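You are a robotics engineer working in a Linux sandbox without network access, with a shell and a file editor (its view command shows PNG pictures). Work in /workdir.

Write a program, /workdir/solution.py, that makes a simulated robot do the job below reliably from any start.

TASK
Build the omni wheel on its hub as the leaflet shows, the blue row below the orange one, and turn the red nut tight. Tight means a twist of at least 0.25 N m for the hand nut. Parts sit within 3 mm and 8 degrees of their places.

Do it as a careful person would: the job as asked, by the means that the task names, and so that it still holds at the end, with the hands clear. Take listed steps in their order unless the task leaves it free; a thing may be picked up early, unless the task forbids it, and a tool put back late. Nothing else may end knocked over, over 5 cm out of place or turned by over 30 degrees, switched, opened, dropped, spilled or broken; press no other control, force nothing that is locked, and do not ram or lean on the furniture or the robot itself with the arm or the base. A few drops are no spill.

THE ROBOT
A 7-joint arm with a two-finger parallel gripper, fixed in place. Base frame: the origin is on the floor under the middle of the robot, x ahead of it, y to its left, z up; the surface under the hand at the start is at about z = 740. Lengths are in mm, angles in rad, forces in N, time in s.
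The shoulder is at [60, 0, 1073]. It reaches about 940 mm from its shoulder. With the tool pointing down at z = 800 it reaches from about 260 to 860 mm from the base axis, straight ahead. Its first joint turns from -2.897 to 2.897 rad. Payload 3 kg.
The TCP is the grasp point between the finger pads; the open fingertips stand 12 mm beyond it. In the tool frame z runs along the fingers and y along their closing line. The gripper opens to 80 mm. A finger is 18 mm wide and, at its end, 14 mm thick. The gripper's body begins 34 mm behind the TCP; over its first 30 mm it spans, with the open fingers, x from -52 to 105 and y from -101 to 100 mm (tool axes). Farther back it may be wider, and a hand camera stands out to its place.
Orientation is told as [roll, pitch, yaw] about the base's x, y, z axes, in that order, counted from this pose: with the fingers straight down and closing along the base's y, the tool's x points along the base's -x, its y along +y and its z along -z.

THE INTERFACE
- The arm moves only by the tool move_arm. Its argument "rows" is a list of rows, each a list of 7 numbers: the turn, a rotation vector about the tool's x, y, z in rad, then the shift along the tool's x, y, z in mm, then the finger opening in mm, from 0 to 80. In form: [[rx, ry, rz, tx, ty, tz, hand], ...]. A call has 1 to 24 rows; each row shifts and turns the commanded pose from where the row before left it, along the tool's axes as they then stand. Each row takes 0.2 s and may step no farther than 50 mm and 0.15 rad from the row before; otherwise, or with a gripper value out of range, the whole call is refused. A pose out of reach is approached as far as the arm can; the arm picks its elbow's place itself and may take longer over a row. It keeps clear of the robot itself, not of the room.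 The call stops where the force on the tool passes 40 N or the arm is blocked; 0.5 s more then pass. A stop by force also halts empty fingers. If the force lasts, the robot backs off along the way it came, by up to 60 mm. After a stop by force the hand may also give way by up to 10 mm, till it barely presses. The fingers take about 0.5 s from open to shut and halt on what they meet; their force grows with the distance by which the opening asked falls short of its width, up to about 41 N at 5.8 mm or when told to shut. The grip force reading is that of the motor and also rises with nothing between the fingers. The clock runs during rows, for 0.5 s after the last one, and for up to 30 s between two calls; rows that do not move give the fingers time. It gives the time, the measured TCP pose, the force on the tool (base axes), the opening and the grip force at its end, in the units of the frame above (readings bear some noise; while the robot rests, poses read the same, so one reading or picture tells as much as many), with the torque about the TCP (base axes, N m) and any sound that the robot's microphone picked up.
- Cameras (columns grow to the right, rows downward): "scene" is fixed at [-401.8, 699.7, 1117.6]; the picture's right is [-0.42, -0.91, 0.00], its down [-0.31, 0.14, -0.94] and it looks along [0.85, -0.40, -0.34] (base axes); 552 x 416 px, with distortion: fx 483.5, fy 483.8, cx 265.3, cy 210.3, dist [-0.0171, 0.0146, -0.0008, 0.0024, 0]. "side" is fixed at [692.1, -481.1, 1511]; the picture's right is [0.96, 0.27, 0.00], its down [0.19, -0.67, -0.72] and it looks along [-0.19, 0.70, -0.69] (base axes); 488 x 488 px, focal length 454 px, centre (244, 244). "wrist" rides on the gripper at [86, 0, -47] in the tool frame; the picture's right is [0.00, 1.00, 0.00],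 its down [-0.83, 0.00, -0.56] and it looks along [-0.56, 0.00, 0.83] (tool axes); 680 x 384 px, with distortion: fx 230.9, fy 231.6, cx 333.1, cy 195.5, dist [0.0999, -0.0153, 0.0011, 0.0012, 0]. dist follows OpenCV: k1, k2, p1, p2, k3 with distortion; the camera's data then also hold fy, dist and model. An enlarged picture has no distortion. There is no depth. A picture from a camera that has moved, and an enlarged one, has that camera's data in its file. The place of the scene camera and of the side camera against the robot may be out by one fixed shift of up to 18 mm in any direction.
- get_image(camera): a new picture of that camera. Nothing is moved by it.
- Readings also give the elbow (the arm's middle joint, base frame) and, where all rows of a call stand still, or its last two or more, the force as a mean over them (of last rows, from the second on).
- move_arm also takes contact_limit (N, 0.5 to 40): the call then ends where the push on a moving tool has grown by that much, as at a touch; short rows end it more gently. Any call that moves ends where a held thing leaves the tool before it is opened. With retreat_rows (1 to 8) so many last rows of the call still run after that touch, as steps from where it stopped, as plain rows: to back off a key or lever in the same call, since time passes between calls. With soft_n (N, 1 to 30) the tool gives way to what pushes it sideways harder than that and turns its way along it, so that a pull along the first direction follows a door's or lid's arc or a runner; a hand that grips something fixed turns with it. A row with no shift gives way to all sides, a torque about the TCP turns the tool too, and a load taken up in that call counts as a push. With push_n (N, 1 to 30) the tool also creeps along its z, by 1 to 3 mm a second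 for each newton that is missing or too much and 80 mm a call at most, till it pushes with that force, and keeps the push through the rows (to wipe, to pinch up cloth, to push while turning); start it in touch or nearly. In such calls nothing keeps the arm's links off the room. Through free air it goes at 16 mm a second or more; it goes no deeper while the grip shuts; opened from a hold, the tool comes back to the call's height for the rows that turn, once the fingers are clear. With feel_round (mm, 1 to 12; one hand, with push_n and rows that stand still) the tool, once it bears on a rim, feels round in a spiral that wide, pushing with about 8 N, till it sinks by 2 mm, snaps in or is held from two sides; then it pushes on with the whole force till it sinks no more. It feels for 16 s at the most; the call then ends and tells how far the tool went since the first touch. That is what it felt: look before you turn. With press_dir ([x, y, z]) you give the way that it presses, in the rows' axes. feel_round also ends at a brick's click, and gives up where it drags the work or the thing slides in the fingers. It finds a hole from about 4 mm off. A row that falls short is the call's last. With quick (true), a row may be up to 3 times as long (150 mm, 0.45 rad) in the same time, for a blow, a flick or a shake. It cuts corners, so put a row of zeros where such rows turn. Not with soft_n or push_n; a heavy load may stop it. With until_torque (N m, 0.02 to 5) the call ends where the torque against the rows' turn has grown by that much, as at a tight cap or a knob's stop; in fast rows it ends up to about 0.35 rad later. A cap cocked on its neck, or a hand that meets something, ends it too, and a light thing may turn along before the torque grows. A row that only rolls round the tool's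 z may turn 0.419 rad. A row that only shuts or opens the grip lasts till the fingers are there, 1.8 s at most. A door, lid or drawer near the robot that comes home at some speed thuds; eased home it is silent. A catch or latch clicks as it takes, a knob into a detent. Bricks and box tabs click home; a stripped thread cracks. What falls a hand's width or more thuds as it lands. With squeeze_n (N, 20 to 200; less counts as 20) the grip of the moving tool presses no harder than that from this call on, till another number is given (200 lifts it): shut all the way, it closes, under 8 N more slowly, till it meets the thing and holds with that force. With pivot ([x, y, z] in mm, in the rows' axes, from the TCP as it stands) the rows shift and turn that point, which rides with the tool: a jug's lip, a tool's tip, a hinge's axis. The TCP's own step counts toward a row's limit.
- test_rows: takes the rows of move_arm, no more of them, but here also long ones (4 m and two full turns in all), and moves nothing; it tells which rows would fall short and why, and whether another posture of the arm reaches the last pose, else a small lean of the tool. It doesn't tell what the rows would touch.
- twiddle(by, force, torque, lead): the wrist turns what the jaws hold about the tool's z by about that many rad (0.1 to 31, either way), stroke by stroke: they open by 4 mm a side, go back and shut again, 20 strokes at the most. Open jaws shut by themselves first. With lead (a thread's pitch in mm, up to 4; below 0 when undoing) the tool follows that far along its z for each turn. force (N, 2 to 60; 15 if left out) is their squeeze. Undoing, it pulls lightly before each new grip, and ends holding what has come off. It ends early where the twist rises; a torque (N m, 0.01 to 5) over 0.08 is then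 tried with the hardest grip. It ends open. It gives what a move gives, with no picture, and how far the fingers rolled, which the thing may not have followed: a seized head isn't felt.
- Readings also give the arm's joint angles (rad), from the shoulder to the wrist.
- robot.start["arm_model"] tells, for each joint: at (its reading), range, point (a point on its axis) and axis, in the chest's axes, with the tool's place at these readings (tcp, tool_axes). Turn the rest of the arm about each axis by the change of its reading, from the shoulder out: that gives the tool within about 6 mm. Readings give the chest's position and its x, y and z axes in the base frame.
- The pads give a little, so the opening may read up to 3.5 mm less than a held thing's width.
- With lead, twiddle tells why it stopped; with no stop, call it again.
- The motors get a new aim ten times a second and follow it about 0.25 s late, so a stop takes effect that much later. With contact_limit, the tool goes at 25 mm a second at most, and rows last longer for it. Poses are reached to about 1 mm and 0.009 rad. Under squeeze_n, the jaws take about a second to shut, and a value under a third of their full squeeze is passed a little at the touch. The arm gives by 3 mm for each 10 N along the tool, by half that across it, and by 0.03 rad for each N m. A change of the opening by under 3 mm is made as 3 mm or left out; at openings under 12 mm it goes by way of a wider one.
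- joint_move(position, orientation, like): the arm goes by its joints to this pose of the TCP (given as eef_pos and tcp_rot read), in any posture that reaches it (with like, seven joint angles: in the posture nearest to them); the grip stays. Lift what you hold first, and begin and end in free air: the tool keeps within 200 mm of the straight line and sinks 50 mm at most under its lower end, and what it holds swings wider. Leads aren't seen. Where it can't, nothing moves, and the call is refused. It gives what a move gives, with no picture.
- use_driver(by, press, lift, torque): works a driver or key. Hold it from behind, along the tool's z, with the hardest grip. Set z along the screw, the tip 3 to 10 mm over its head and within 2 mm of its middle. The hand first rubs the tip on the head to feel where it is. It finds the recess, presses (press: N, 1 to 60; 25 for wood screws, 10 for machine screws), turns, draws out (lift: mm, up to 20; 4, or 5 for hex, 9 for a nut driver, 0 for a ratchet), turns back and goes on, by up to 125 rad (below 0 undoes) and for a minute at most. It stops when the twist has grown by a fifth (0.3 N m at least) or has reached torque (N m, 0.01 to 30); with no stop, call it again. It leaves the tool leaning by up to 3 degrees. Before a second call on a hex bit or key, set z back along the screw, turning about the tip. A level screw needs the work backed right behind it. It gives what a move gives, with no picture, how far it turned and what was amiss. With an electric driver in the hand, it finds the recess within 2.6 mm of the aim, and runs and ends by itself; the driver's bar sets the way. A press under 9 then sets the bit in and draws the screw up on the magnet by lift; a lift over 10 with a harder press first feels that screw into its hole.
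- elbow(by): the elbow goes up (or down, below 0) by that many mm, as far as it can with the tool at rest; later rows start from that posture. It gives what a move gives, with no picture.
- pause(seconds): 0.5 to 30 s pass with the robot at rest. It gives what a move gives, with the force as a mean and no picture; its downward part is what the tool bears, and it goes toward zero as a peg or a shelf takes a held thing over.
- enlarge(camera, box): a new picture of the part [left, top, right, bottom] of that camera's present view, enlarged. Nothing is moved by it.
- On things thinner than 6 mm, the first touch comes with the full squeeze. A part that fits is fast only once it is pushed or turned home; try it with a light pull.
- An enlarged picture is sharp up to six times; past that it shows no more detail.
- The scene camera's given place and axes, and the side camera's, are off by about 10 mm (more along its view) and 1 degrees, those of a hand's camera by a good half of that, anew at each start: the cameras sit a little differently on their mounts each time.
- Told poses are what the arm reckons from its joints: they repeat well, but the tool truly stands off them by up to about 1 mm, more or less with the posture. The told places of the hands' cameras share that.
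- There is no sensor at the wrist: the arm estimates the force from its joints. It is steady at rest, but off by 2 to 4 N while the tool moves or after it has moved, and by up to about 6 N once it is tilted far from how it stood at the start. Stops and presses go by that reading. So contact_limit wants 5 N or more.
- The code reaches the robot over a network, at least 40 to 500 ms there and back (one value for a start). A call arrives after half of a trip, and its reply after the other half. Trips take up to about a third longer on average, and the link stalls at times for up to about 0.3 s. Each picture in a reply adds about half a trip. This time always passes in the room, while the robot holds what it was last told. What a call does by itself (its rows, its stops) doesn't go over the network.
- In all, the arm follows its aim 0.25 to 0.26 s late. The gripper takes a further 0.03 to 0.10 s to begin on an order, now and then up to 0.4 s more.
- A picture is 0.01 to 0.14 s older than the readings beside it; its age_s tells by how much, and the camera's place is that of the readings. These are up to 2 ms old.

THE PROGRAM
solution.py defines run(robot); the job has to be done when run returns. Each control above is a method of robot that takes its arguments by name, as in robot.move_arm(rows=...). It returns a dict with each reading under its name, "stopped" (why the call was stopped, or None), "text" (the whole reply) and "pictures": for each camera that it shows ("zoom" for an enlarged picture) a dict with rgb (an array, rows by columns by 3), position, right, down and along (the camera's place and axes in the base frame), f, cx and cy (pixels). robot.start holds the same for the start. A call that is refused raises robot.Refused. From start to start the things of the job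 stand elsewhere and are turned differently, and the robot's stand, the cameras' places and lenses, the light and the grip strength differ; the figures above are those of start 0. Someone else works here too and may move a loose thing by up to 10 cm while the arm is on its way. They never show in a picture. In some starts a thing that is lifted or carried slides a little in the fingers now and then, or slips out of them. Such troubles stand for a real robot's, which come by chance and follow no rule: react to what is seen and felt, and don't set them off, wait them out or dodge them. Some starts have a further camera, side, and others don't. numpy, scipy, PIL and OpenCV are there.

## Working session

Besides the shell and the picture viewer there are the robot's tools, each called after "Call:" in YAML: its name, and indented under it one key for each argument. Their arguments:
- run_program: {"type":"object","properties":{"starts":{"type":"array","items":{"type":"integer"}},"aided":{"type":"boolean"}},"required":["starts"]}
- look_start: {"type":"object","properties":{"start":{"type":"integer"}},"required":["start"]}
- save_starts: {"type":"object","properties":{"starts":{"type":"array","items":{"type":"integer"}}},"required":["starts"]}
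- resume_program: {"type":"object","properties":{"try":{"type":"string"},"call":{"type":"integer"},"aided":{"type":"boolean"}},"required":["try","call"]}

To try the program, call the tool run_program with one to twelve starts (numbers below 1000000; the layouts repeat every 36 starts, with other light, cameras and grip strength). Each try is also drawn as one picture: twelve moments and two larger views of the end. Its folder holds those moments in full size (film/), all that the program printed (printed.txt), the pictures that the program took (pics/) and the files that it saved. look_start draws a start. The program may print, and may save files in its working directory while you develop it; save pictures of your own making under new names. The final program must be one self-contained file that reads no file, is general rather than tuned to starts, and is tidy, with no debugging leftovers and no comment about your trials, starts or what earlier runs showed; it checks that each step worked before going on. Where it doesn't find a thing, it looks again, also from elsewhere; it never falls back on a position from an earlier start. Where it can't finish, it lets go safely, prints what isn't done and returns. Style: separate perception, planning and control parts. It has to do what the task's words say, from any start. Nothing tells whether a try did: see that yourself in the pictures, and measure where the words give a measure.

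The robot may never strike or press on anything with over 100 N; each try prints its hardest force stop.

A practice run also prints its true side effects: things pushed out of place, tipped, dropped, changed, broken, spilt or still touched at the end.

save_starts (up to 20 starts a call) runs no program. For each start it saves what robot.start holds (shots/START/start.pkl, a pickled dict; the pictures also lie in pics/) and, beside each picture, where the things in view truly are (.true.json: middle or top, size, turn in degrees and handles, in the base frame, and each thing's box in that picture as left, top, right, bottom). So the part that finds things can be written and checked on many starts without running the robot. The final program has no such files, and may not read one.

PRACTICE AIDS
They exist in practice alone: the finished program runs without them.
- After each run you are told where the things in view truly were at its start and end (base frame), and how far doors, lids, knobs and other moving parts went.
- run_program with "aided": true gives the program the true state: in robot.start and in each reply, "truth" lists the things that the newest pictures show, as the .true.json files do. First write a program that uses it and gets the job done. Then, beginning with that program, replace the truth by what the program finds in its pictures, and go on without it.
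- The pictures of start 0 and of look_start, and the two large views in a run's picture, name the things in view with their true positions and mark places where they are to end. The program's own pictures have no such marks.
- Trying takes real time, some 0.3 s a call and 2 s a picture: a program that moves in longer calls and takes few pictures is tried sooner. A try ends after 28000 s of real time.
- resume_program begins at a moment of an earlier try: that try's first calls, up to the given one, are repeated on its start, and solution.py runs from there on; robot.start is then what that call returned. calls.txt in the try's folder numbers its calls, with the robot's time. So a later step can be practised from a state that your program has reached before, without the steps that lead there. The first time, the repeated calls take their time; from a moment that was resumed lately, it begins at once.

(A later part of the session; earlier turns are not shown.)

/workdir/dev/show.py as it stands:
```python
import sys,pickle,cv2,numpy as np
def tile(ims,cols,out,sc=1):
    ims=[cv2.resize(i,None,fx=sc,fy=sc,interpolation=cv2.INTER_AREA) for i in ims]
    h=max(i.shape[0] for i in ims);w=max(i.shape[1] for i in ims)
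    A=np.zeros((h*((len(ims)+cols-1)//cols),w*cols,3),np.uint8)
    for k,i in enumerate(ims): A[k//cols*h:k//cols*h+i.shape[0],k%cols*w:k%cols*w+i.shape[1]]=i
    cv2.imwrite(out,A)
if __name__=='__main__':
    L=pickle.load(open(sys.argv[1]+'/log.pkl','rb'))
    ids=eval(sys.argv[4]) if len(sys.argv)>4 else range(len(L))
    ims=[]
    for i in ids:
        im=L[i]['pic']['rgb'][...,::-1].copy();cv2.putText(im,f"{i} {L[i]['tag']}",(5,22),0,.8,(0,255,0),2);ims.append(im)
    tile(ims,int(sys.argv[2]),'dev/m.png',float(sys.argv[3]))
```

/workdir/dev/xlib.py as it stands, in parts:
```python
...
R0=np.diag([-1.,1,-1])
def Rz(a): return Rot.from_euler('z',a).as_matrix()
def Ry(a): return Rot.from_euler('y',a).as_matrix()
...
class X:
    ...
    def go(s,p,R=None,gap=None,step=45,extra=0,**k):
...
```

View /workdir/start0/pics/000_scene.png

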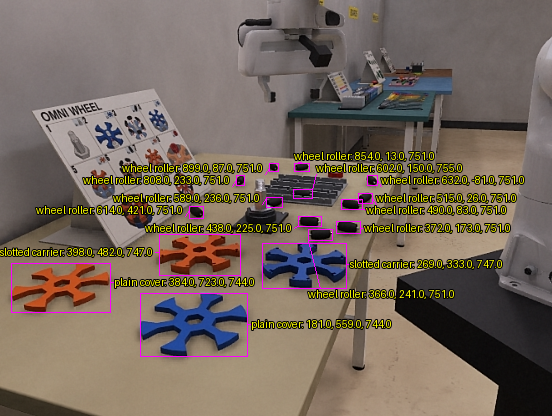

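```bash
cd /workdir; python dev/show.py runs/007_start0 3 0.7; python - <<'E'
import pickle
L=pickle.load(open('runs/007_start0/log.pkl','rb'))
for i,e in enumerate(L): print(i,e['tag'],e['cam'],e['state']['eef_pos'],e['state']['tcp_rot'],e['state']['finger_gap'],e['pic']['rgb'].shape)
st=pickle.load(open('shots/0/start.pkl','rb'))
print(st.keys()); print(st['arm_model'])
E
cat runs/007_start0/printed.txt | head -50; cat dev/e5.py
```

```text
0 pre wrist [269.1, 332.8, 755.0] [0.004, -0.004, 0.462] 80.0 (384, 680, 3)
1 held wrist [267.6, 333.0, 880.7] [0.002, -0.002, 0.462] 57.4 (384, 680, 3)
2 held zoom [267.6, 333.0, 880.7] [0.002, -0.002, 0.462] 57.4 (385, 680, 3)
3 over zoom [506.5, 307.9, 860.2] [-0.002, -0.004, 0.796] 57.4 (385, 680, 3)
4 on zoom [506.2, 308.2, 803.0] [0.0, 0.0, 0.787] 57.4 (417, 552, 3)
5 on zoom [505.7, 307.3, 803.0] [0.0, 0.0, 0.787] 65.5 (417, 552, 3)
6 on zoom [506.3, 308.1, 900.0] [0.0, 0.0, 0.796] 65.5 (385, 680, 3)
7 pre zoom [438.6, 224.9, 755.4] [0.0, 0.002, 0.813] 39.4 (385, 680, 3)
8 held zoom [438.4, 224.9, 755.3] [-0.009, -0.002, 0.813] 20.0 (385, 680, 3)
9 held zoom [438.5, 224.8, 891.0] [0.005, -0.002, 0.813] 20.0 (385, 680, 3)
10 held zoom [438.5, 224.8, 891.0] [0.005, -0.002, 0.813] 20.0 (417, 552, 3)
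11 over zoom [458.9, 354.5, 808.3] [-0.346, 0.002, 0.792] 20.0 (385, 680, 3)
12 over wrist [458.9, 354.5, 808.3] [-0.346, 0.002, 0.792] 20.0 (384, 680, 3)
13 in zoom [458.4, 355.3, 785.2] [-0.354, -0.002, 0.79] 20.0 (385, 680, 3)
14 in zoom [458.4, 355.3, 785.2] [-0.354, -0.002, 0.79] 20.0 (417, 552, 3)
15 after zoom [440.6, 370.3, 852.5] [-0.346, 0.0, 0.792] 28.1 (385, 680, 3)
dict_keys(['stopped', 'text', 't', 'eef_pos', 'tcp_rot', 'ft_force', 'moment', 'finger_gap', 'grip_force', 'joint angles', 'elbow', 'chest position', 'chest axes', 'pictures', 'arm_model'])
{'at': [0.7114, -0.27035, 0.00768, 2.4932, 0.00244, 0.91769, 0.71733], 'range': [[-2.86234, 2.86234], [-1.72788, 1.72788], [-2.86234, 2.86234], [0.10472, 3.03687], [-2.86234, 2.86234], [-0.57596, 3.12414], [-3.64774, 2.07694]], 'point': [[60.0, 0.0, 0.0], [60.0, 0.0, 0.0], [-3.9, -55.1, 304.5], [55.9, -2.7, 326.6], [323.5, 230.9, 159.1], [323.5, 230.9, 159.1], [389.9, 288.8, 52.2]], 'axis': [[0.0, 0.0, 1.0], [-0.6528, 0.7575, 0.0], [-0.2023, -0.1743, 0.9637], [-0.6584, 0.7527, -0.002], [0.599, 0.5224, -0.6069], [-0.6573, 0.7537, -0.0001], [0.0008, 0.0006, -1.0]], 'slides': [False, False, False, False, False, False, False], 'tcp': [390.0, 288.9, -47.8], 'tool_axes': [[-1.0, 0.0002, -0.0008], [0.0002, 1.0, 0.0006], [0.0008, 0.0006, -1.0]]}
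go [268.9 333.  800.5] err [-0.27 -0.42  0.1 ] [ 0.0036 -0.0027  0.0014] None F [-0.7, -0.5, 0.8] gap 80.0 0.1 t 1.9
go [268.9 333.  800.5] err [ 0.13  0.18 -0.4 ] [-0.0031  0.0018  0.0004] None F [0.6, 0.6, -1.1] gap 80.0 0.1 t 3.2
go [268.9 333.  800.5] err [ 0.13  0.18 -0.3 ] [-0.0031  0.0018  0.0004] None F [0.5, 0.6, -1.1] gap 80.0 0.1 t 4.5
go [268.9 333.  800.5] err [-0.07  0.18  0.5 ] [ 0.0049 -0.0009  0.0014] None F [-0.3, -0.7, -1.6] gap 80.0 0.1 t 5.7
go [268.9 333.  755. ] err [ 0.33 -0.52 -0.5 ] [ 0.0027 -0.0009  0.0014] None F [0.0, 0.2, 0.7] gap 80.0 0.1 t 7.4
go [268.9 333.  755. ] err [0.43 0.08 0.3 ] [-0.0036  0.0027 -0.0076] None F [0.4, 0.2, 0.5] gap 80.0 0.1 t 8.7
go [268.9 333.  755. ] err [-0.47  0.28 -0.1 ] [-0.004   0.0013  0.0014] None F [0.4, 0.0, 0.1] gap 80.0 0.1 t 9.9
go [268.9 333.  755. ] err [ 0.23 -0.22  0.  ] [ 0.0054 -0.0018  0.0004] None F [0.2, 1.3, -0.2] gap 80.0 0.0 t 11.2
grip 0 [269.2, 332.8, 755.0] 57.4 40.9 [-0.2, 0.8, -0.6] None
go [268.9 333.  880.5] err [-1.27 -0.02  0.2 ] [ 0.0027 -0.0009  0.0004] None F [-0.2, -0.6, -1.8] gap 57.4 40.4 t 15.7
go [505.9 307.6 880. ] err [0.7 0.2 0.3] [ 0.0021 -0.0021 -0.0036] None F [-2.0, 0.5, -1.6] gap 57.4 40.1 t 19.7
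go [505.9 307.6 860. ] err [-0.7 -0.4 -0.2] [-0.0064  0.0007  0.0054] None F [-0.1, 0.1, -0.7] gap 57.4 41.0 t 21.0
go [505.9 307.6 860. ] err [0.4 0.5 0.1] [ 0.0007 -0.0035 -0.0036] None F [-1.3, -0.1, 0.0] gap 57.4 41.0 t 22.2
go [505.9 307.6 860. ] err [0.6 0.3 0.2] [ 0.0014 -0.0042  0.0054] None F [-0.7, -0.1, 0.3] gap 57.4 41.2 t 23.5
go [505.9 307.6 835. ] err [-0.2 -0.6  0.1] [ 0.0035  0.0064 -0.0036] None F [-1.6, 0.3, -1.1] gap 57.4 40.7 t 26.1
go [505.9 307.6 795. ] err [0.3 0.6 8. ] [ 0.      0.     -0.0036] stopped in row 9: the force on the tool changed by as much as was asked; the commanded pose now lies on the row's line, as far along as the tool got F [-0.4, -1.3, 0.9] gap 57.4 41.2 t 28.8
grip 66 [505.7, 307.3, 803.0] 65.5 0.0 [0.0, -0.6, -0.8] None
go [505.9 307.6 900. ] err [0.4 0.5 0. ] [0.     0.     0.0054] None F [-1.2, 0.2, 0.0] gap 65.5 0.0 t 33.4
go [438.2 225.1 901. ] err [-0.14 -0.14 -0.1 ] [ 0.0007  0.0007 -0.006 ] None F [-0.2, 1.3, -0.1] gap 39.4 0.1 t 35.5
go [438.2 225.1 791. ] err [0.36 0.36 0.4 ] [-0.0029  0.0027  0.    ] None F [1.0, -0.2, 0.6] gap 39.4 0.1 t 36.9
go [438.2 225.1 791. ] err [0.06 0.36 0.1 ] [-0.0015  0.0014 -0.    ] None F [0.8, -0.1, 0.6] gap 39.4 0.0 t 38.1
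go [438.2 225.1 791. ] err [-0.54 -0.64  0.  ] [-0.0015  0.0014 -0.    ] None F [0.6, 0.5, 0.4] gap 39.4 0.1 t 39.4
go [438.2 225.1 791. ] err [ 0.66 -0.04 -0.2 ] [-0.0015  0.0014 -0.    ] None F [0.3, -0.1, -0.6] gap 39.4 0.1 t 40.7
go [438.2 225.1 754.5] err [-0.54  0.26 -0.2 ] [ 0.0065 -0.0034  0.    ] None F [-1.0, -0.9, 0.4] gap 39.4 0.1 t 42.4
go [438.2 225.1 754.5] err [-0.04 -0.14 -0.3 ] [-0.0015  0.0014 -0.    ] None F [-0.3, 0.0, -0.2] gap 39.4 0.1 t 43.6
go [438.2 225.1 754.5] err [ 0.06 -0.24 -0.2 ] [-0.0015  0.0014 -0.    ] None F [-0.3, 0.1, -0.2] gap 39.4 0.0 t 44.9
go [438.2 225.1 754.5] err [ 0.36 -0.24  0.9 ] [-0.0015  0.0014 -0.    ] None F [-0.8, 0.1, 0.3] gap 39.4 0.0 t 46.2
grip 0 [438.4, 224.9, 755.3] 20.0 40.8 [-0.4, 0.1, -0.3] None
go [438.2 225.1 891. ] err [ 0.26 -0.34  0.  ] [0.0049 0.0023 0.    ] None F [-0.6, -0.4, 1.1] gap 20.0 41.0 t 51.6
go [458.4 354.6 887.8] err [-0.32  0.61 -0.79] [0.     0.     0.0014] None F [-1.4, -0.1, 0.5] gap 20.0 41.2 t 54.2
go [458.4 354.6 807.8] err [ 0.28 -1.19  0.61] [0.0022 0.0022 0.0034] None F [-1.9, 0.8, 1.2] gap 20.0 41.1 t 55.9
go [458.4 354.6 807.8] err [-0.52  0.11 -0.39] [-0.002  -0.0049  0.0024] None F [-1.0, 0.2, -2.2] gap 20.0 41.2 t 57.2
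go [458.4 354.6 807.8] err [ 0.38  0.01 -0.29] [ 0.0007  0.0036 -0.0076] None F [-0.2, 1.2, -1.7] gap 20.0 40.7 t 58.4
go [458.4 354.6 807.8] err [ 0.48 -0.09  0.51] [0.0007 0.0036 0.0014] None F [-0.6, 0.7, -0.8] gap 20.0 40.7 t 59.7
go [458.4 354.6 784.8] err [-0.02  0.71  0.41] [-0.0021 -0.0049 -0.0006] None F [-1.0, 1.1, 1.0] gap 20.0 40.8 t 63.2
grip 28 [458.4, 355.2, 785.3] 28.1 0.1 [-0.9, 0.7, 0.4] None
go [441.4 371.4 853.6] err [-0.81 -1.13 -1.07] [0.0022 0.0022 0.0014] None F [-0.3, 0.2, -0.5] gap 28.1 0.1 t 67.8
def run(robot):
    x=X(robot)
    import io,contextlib
    R=Rz(0.6)@R0
    x.go([520,200,930],R,extra=2)
    for ax,st in ((3,0.2),(4,0.2),(5,0.2),(2,0.002),(0,0.002)):
        out=[];p0,Q0=x.pose()
        for i in range(14):
            row=[0,0,0,0,0,0,80.];row[ax]=st if i<9 else -st
            x.r=robot.move_arm(rows=[row]);p,Q=x.pose()
            out.append(np.r_[Q0.T@(p-p0),1000*Rot.from_matrix(Q0.T@Q).as_rotvec()])
        print(ax);print(np.round(np.array(out).T,1)[[0,1,2]+([3+ax] if ax<3 else [])])
    def look(P,yaw,pitch,dist,rad,tag,roll=0):
        R=Rz(yaw)@Ry(pitch)@Rx(roll)@R0
        C=np.array(P)-dist*(R@np.array([-0.5626,0,0.827]))
        x.go(C-R@np.array([86,0,-47.]),R,extra=2)
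        x.zoom_at(P,rad,tag=tag)
    with contextlib.redirect_stdout(io.StringIO()):
        look([660,100,750],0.785,0.597,300,130,'K')
        look([660,100,750],0.785,0.0,300,130,'K')
        look([600,150,750],0.785,-0.3,200,50,'K')
        look([660,100,750],-0.785,0.0,300,130,'K')
        x.go([380,300,1150],Rz(0.785)@Ry(-0.3)@R0,extra=2); x.img(tag='L')
        x.go([300,420,1100],Rz(0.4)@Ry(-0.3)@R0,extra=2); x.img(tag='L')
        x.go([500,120,1100],Rz(1.2)@Ry(-0.3)@R0,extra=2); x.img(tag='L')
    Q=np.array([602,150,755.]);R=Rz(np.radians(48-90))@R0
    x.go(Q+[0,0,120],R,62);x.go(Q+[0,0,30],R);x.go(Q+[0,0,3.5],R,step=5,contact_limit=7)
    x.zoom([190,220,480,384],tag='pre')
    x.grip(0,4)
    x.go(Q+[0,0,80],R,step=15)
    x.zoom([190,220,480,384],tag='held')
    x.go([520,170,835],R,step=30)
    x.go([520,170,754],R,step=10,contact_limit=7)
    x.grip(62,3)
    x.go([520,170,840],R,step=30)
    x.img(tag='after')
    x.save()
```

View /workdir/dev/m.png

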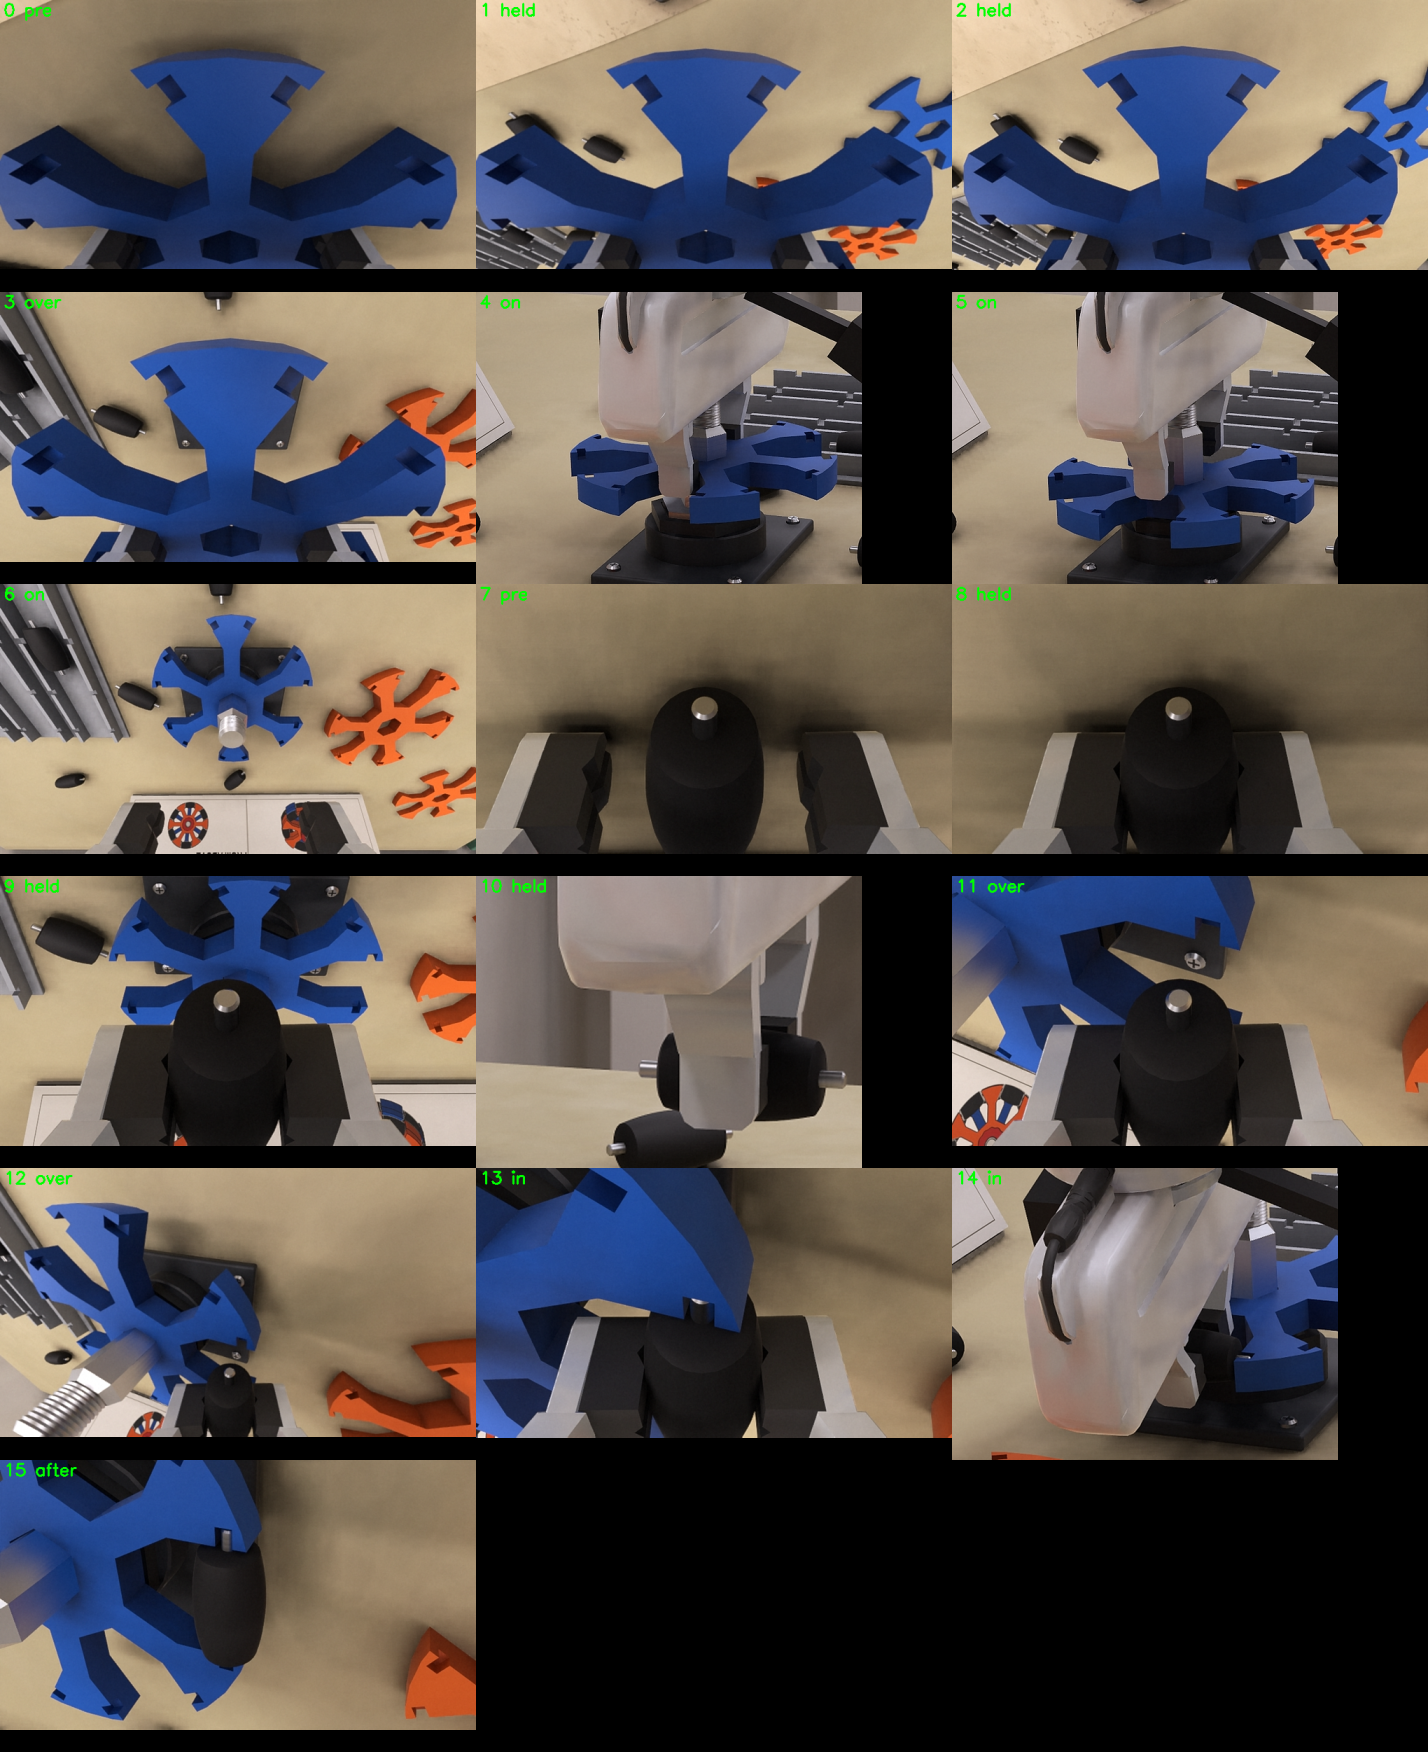

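```bash
cd /workdir; python - <<'E'
import pickle,json,glob,numpy as np
np.set_printoptions(linewidth=200,suppress=True,precision=1)
print(json.load(open('shots/0/pics/000_wrist.true.json'))['things'][0])
rows={}
for s in range(36):
    st=pickle.load(open(f'shots/{s}/start.pkl','rb'))
    T={}
    for f in glob.glob(f'shots/{s}/pics/*.true.json'):
        for t in json.load(open(f))['things']:
            T[(t['name'],tuple(t['centre']))]=t
    sh=np.array(st['chest position'])+st['arm_model']['point'][1]
    r=lambda t:np.hypot(t['centre'][0]-sh[0],t['centre'][1]-sh[1])
    R=sorted([t for t in T.values() if 'roller' in t['name']],key=r)
    P=[t for t in T.values() if 'roller' not in t['name']]
    def ang(t):
        az=np.degrees(np.arctan2(t['centre'][1],t['centre'][0]-60));return int((t['yaw']-az+90)%180-90)
    print(s,sh.round(),len(R),'near',[(int(r(t)),ang(t)) for t in R if r(t)<300],'far',[(int(r(t)),ang(t)) for t in R if r(t)>785],'z',[int(t['centre'][2]) for t in R if t['centre'][2]>752],'plates',[(t['name'][-3:],int(r(t))) for t in P if r(t)>770 or r(t)<310], np.array(st['eef_pos']).round())
E
```

```text
{'name': 'slotted carrier', 'centre': [269.0, 333.0, 747.0], 'size': [143.0, 149.0, 14.0], 'yaw': 56.0, 'tilt': 0, 'foot_top_z': [740.0, 754.0], 'box': [320, -4, 453, 70]}
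0 [  60.    0. 1073.] 12 near [] far [(793, -89), (843, -13)] z [755] plates [('ver', 792)] [ 390.  289. 1025.]
1 [  60.    0. 1073.] 12 near [] far [] z [] plates [('ver', 798)] [ 197.  342. 1052.]
2 [  60.    0. 1073.] 12 near [] far [(793, -68)] z [753, 755, 755] plates [('ver', 831)] [  72.  477. 1059.]
3 [  60.    0. 1073.] 12 near [] far [(870, 10), (871, 50)] z [] plates [('ver', 821)] [ 413.  326. 1075.]
4 [  60.    0. 1073.] 12 near [] far [(790, -68)] z [] plates [('ver', 816)] [ 473.   12. 1067.]
5 [  60.   -0. 1073.] 12 near [(298, -22)] far [] z [] plates [] [ 382.  300. 1099.]
6 [  60.    0. 1073.] 12 near [] far [(785, 81), (797, 74), (799, 26), (829, -47)] z [] plates [('ver', 858)] [ 296.  475. 1127.]
7 [  60.    0. 1073.] 12 near [] far [] z [755] plates [('ver', 848)] [ 375. -292. 1057.]
8 [  60.   -0. 1073.] 12 near [] far [(789, 21), (804, -87)] z [] plates [('ver', 806)] [  80.  440. 1068.]
9 [  60.    0. 1073.] 12 near [] far [(797, 31), (819, -57)] z [755] plates [] [ 486.   13. 1080.]
10 [  60.   -0. 1073.] 12 near [] far [(807, 55), (838, -54)] z [755, 755] plates [('ver', 803)] [ 512.   18. 1083.]
11 [  60.    0. 1073.] 12 near [] far [(888, -68)] z [755] plates [('ver', 792)] [ 373. -172. 1070.]
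12 [  60.    0. 1073.] 12 near [] far [(791, 55), (803, 76), (824, 3)] z [755] plates [('ver', 831)] [ 392.  171. 1098.]
13 [  60.    0. 1073.] 12 near [] far [] z [755] plates [('ver', 775)] [ 495.  134. 1028.]
14 [  60.    0. 1073.] 12 near [] far [] z [] plates [] [ 391.  127. 1114.]
15 [  60.    0. 1073.] 12 near [] far [(799, -47), (804, -56)] z [755] plates [('ver', 822)] [ 184.  395. 1097.]
16 [  60.    0. 1073.] 12 near [(227, -26)] far [] z [] plates [] [ 349. -288. 1096.]
17 [  60.    0. 1073.] 12 near [] far [] z [755] plates [('ver', 802)] [ 368.  316. 1052.]
18 [  60.   -0. 1073.] 12 near [] far [(817, -24)] z [] plates [] [ 445. -121. 1045.]
19 [  60.    0. 1073.] 12 near [] far [] z [] plates [] [ 375.  186. 1098.]
20 [  60.    0. 1073.] 12 near [] far [] z [] plates [] [ 209.  431. 1108.]
21 [  60.    0. 1073.] 12 near [] far [] z [] plates [('ver', 834)] [ 393.  119. 1073.]
22 [  60.    0. 1073.] 12 near [] far [] z [] plates [] [ 452.   46. 1113.]
23 [  60.    0. 1073.] 12 near [] far [] z [] plates [] [ 247.  485. 1113.]
24 [  60.    0. 1073.] 12 near [] far [] z [] plates [] [ 371.  313. 1055.]
25 [  60.    0. 1073.] 12 near [] far [(793, -22), (855, 3)] z [755, 759] plates [('ver', 831)] [ 428. -230. 1071.]
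26 [  60.   -0. 1073.] 12 near [] far [] z [755] plates [] [ 467.   -4. 1125.]
27 [  60.   -0. 1073.] 12 near [] far [(871, -6)] z [] plates [('ver', 846)] [ 176.  385. 1093.]
28 [  60.    0. 1073.] 12 near [(278, 24)] far [] z [759, 754] plates [('ver', 794)] [ 226.  307. 1049.]
29 [  60.    0. 1073.] 12 near [] far [(808, -83), (820, -62), (851, -78)] z [755] plates [('ver', 827)] [ 390.  371. 1078.]
30 [  60.    0. 1073.] 12 near [(244, 71)] far [] z [759] plates [] [ 439. -128. 1041.]
31 [  60.   -0. 1073.] 12 near [] far [] z [755] plates [] [  10.  410. 1081.]
32 [  60.   -0. 1073.] 12 near [] far [(801, 56), (806, 68), (815, -81)] z [] plates [('ver', 823)] [ 420.  244. 1080.]
33 [  60.    0. 1073.] 12 near [] far [] z [] plates [('ver', 792)] [ 394.  126. 1117.]
34 [  60.    0. 1073.] 12 near [(289, 40)] far [] z [755] plates [('ver', 805)] [ 427.  230. 1055.]
35 [  60.   -0. 1073.] 12 near [] far [] z [] plates [] [ 387.  292. 1051.]
```

```bash
cd /workdir; cat > dev/e7.py <<'E'
def wd(p,R):
    z=R[:,2];P=np.array(p)-207*z-[60,0,1073];s=P-(P@z)*z;return np.linalg.norm(P-88*s/np.linalg.norm(s))
def run(robot):
    x=X(robot)
    import io,contextlib
    def ok(p,R):
        rows=x.rows(np.array(p),R,80,step=150,astep=0.5)
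        return robot.test_rows(rows=rows)['text']
    az=0.3;u=np.array([np.cos(az),np.sin(az),0]);S=np.array([60,0,0])
    with contextlib.redirect_stdout(io.StringIO()):
        x.go(S+550*u+[0,0,1000],Rz(az+1.5)@R0);x.go(S+600*u+[0,0,900],Rz(az+3.14)@R0)
    for a,dy in ((0.35,0),(0.52,0),(0.7,0),(0.79,0),(0.79,-0.3),(0.87,0)):
        R=Rz(az+np.pi+dy)@Ry(a)@R0
        lo,hi=780,920
        for i in range(6):
            m=(lo+hi)/2;t=ok(S+m*u+[0,0,757],R)
            if 'every' in t: lo=m
            else: hi=m;last=t
        print(a,dy,R[:,2].round(2),lo,round(wd(S+lo*u+[0,0,757],R),1))
    print(last[:300])
    R=Rz(az+np.pi)@Ry(0.79)@R0
    for r in (860,880,890,900):
        print(round(wd(S+r*u+[0,0,850],R),1),end=' ');x.go(S+r*u+[0,0,850],R,extra=2)
    with contextlib.redirect_stdout(io.StringIO()):
        x.go(S+550*u+[0,0,950],Rz(az+1.6)@R0);x.go(S+400*u+[0,0,900],Rz(az)@R0)
    for a,dy,z in ((0,0,757),(0.2,0,757),(0.35,0,757),(0.35,0,900),(0,1.57,757),(0,0,1000)):
        R=Rz(az+dy)@Ry(a)@R0
        lo,hi=150,350
        for i in range(6):
            m=(lo+hi)/2;t=ok(S+m*u+[0,0,z],R)
            if 'every' in t: hi=m
            else: lo=m;last=t
        print(a,dy,z,hi,round(wd(S+hi*u+[0,0,z],R),1),last[:60])
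E
cat dev/xlib.py dev/e7.py > solution.py
```

```text
(no output)
```

Call:
run_program:
  starts: [0]

```text
start 0: the program ran to its end; ended at 47 s after 80 calls; force stops 0; side effects: none; picture: runs/010_start0/film.png
truly, at the start (base frame, mm): slotted carrier middle [269.0, 333.0, 747.0], turned 56.0 degrees; wheel roller middle [589.0, 236.0, 751.0], turned 103.0 degrees; wheel roller middle [366.0, 241.0, 751.0], turned -105.0 degrees; wheel roller middle [602.0, 150.0, 755.0], turned -132.0 degrees; wheel roller middle [614.0, 421.0, 751.0], turned -173.0 degrees; wheel roller middle [899.0, 87.0, 751.0], turned -8.0 degrees; wheel roller middle [438.0, 225.0, 751.0], turned -134.0 degrees; plain cover middle [181.0, 559.0, 744.0], turned -69.0 degrees; slotted carrier middle [398.0, 482.0, 747.0], turned -46.0 degrees; wheel roller middle [372.0, 173.0, 751.0], turned -138.0 degrees; wheel roller middle [515.0, 26.0, 751.0], turned -65.0 degrees; wheel roller middle [632.0, -81.0, 751.0], turned 163.0 degrees; wheel roller middle [490.0, 83.0, 751.0], turned 33.0 degrees; wheel roller middle [808.0, 233.0, 751.0], turned 147.0 degrees; wheel roller middle [854.0, 13.0, 751.0], turned -89.0 degrees; plain cover middle [384.0, 723.0, 744.0], turned 144.0 degrees
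truly, at the end (base frame, mm): slotted carrier middle [269.0, 333.0, 747.0], turned 56.0 degrees; wheel roller middle [589.0, 236.0, 751.0], turned 103.0 degrees; wheel roller middle [366.0, 241.0, 751.0], turned -105.0 degrees; wheel roller middle [602.0, 150.0, 755.0], turned -132.0 degrees; wheel roller middle [614.0, 421.0, 751.0], turned -173.0 degrees; wheel roller middle [899.0, 87.0, 751.0], turned -8.0 degrees; wheel roller middle [438.0, 225.0, 751.0], turned -134.0 degrees; plain cover middle [181.0, 559.0, 744.0], turned -69.0 degrees; slotted carrier middle [398.0, 482.0, 747.0], turned -46.0 degrees; wheel roller middle [372.0, 173.0, 751.0], turned -138.0 degrees; wheel roller middle [515.0, 26.0, 751.0], turned -65.0 degrees; wheel roller middle [632.0, -81.0, 751.0], turned 163.0 degrees; wheel roller middle [490.0, 83.0, 751.0], turned 33.0 degrees; wheel roller middle [808.0, 233.0, 751.0], turned 147.0 degrees; wheel roller middle [854.0, 13.0, 751.0], turned -89.0 degrees; plain cover middle [384.0, 723.0, 744.0], turned 144.0 degrees
0.35 0 [ 0.33  0.1  -0.94] 858.75 721.2
0.52 0 [ 0.47  0.15 -0.87] 876.25 719.9
0.7 0 [ 0.62  0.19 -0.76] 889.375 721.3
0.79 0 [ 0.68  0.21 -0.7 ] 891.5625 721.2
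0.79 -0.3 [ 0.71 -0.   -0.7 ] 889.375 720.5
0.87 0 [ 0.73  0.23 -0.64] 891.5625 721.2
would fall short: row 3 (row 3: the arm is stretched; short by 4.0 mm and 0.0 rad; no clear posture reaches the last pose from here)
665.9 go [881.6 254.1 850. ] err [-0.49  1.35  0.3 ] [0.0005 0.0033 0.003 ] None F [-2.2, 0.2, 0.1] gap 80.0 0.1 t 22.5
685.4 go [900.7 260.1 850. ] err [0.1  0.14 0.4 ] [-0.0022 -0.0049  0.004 ] None F [-1.1, 0.8, 0.1] gap 80.0 0.1 t 24.0
695.2 go [910.2 263.  850. ] err [ 0.45  0.19 -0.3 ] [ 0.0005  0.0033 -0.005 ] None F [-2.6, 0.7, -0.7] gap 80.0 0.1 t 25.5
705.0 go [919.8 266.  850. ] err [-0.2  -0.37 -0.2 ] [-0.0002  0.0031  0.0023] None F [-1.7, 1.4, -1.0] gap 80.0 0.0 t 27.0
0 0 757 209.375 163.1 would fall short: row 2 (row 2: the arm would meet the robot
0.2 0 757 187.5 171.5 would fall short: row 2 (row 2: the arm would meet the robot
0.35 0 757 171.875 184.4 would fall short: row 2 (row 2: the arm would meet the robot
0.35 0 900 190.625 186.2 would fall short: row 2 (row 2: the arm would meet the robot
0 1.57 757 203.125 158.5 would fall short: row 4 (row 4: the arm would meet the robot
0 0 1000 225.0 191.6 would fall short: row 2 (row 2: the arm would meet the robot
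```

```bash
cd /workdir; ls runs/007_start0 runs/007_start0/pics | head -30; head -c 700 runs/007_start0/calls.txt; echo; cat runs/007_start0/pics/*wrist.json | head -c 900; echo; python - <<'E'
import pickle
L=pickle.load(open('runs/007_start0/log.pkl','rb'))
print(L[4]['state']['text']); print({k:v for k,v in L[7]['pic'].items() if k!='rgb'})
E
```

```text
runs/007_start0:
calls.txt
film
film.png
log.pkl
pics
printed.txt
solution.py

runs/007_start0/pics:
000_scene.json
000_scene.png
000_side.json
000_side.png
000_wrist.json
000_wrist.png
011_wrist.json
011_wrist.png
014_wrist.json
014_wrist.png
015_zoom.json
015_zoom.png
022_zoom.json
022_zoom.png
026_zoom.json
026_zoom.png
028_zoom.json
028_zoom.png
030_zoom.json
030_zoom.png
1 1.9 s move_arm
2 3.2 s move_arm
3 4.5 s move_arm
4 5.7 s move_arm
5 7.4 s move_arm
6 8.7 s move_arm
7 9.9 s move_arm
8 11.2 s move_arm
9 11.6 s get_image
10 13.6 s move_arm
11 15.7 s move_arm
12 16.1 s get_image
13 16.6 s enlarge
14 19.7 s move_arm
15 21.0 s move_arm
16 22.2 s move_arm
17 23.5 s move_arm
18 23.8 s enlarge
19 26.1 s move_arm
20 28.8 s move_arm
21 29.1 s enlarge
22 31.2 s move_arm
23 31.5 s enlarge
24 33.4 s move_arm
25 33.8 s enlarge
26 35.5 s move_arm
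27 36.9 s move_arm
28 38.1 s move_arm
29 39.4 s move_arm
30 40.7 s move_arm
31 42.4 s move_arm
32 43.6 s move_arm
33 44.9 s move_arm
34 46.2 s move_arm
35 46.5 s enlarge
36 49.0 s move_arm
37 49.4 s enlarge
38 51.6 s move_arm
{"position": [304.0, 289.1, 1073.0], "right": [-0.0014, 1.0, -0.0004], "down": [0.8268, 0.0014, 0.5626], "along": [0.5626, 0.0005, -0.8268], "f": 230.9, "cx": 333.1, "cy": 195.5, "fy": 231.6, "dist": [0.0999, -0.0153, 0.0011, 0.0012, 0], "model": "radial", "age_s": 0.105}{"position": [192.1, 294.6, 802.6], "right": [-0.4471, 0.8945, 0.0022], "down": [0.7393, 0.3682, 0.5639], "along": [0.5036, 0.2537, -0.8259], "f": 230.9, "cx": 333.1, "cy": 195.5, "fy": 231.6, "dist": [0.0999, -0.0153, 0.0011, 0.0012, 0], "model": "radial", "age_s": 0.097}{"position": [190.8, 294.9, 928.1], "right": [-0.4472, 0.8945, 0.0025], "down": [0.7393, 0.368, 0.5639], "along": [0.5035, 0.254, -0.8258], "f": 230.9, "cx": 333.1, "cy": 195.5, "fy": 231.6, "dist": [0.0999, -0.0153, 0.0011, 0.0012, 0], "model": "radial", "age_s": 0.121}{"position": [387.1, 304.8, 853.4], "right": [-0.6713, 0.6592, -0.339], "down": [0.4
t: 28.8
eef_pos: [506.2, 308.2, 803.0]
tcp_rot: [0.0, 0.0, 0.787]
ft_force: [-0.4, -1.3, 0.9]
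moment: [0.12, -0.21, 0.14]
finger_gap: 57.4
grip_force: 41.2
joint angles: [0.6, 0.457, 0.003, 2.236, -0.003, 0.449, -0.18]
elbow: [235.9, 120.9, 1320.2]
joints allow a turn about the tool's z of: [2.967, -4.189]
chest position: [0.2, 0.1, 1073.1]
chest axes: [[1.0, 0.0, 0.0], [0.0, 1.0, 0.0], [0.0, 0.0, 1.0]]
stopped in row 9: the force on the tool changed by as much as was asked; the commanded pose now lies on the row's line, as far along as the tool got
{'position': array([379.4, 162.6, 803.1]), 'right': array([-0.7279,  0.6858, -0.0008]), 'down': array([0.5677, 0.6032, 0.5602]), 'along': array([ 0.3846,  0.4073, -0.8284]), 'f': 560.8, 'cx': 336.4, 'cy': -52.1, 'age_s': 0.111}
```

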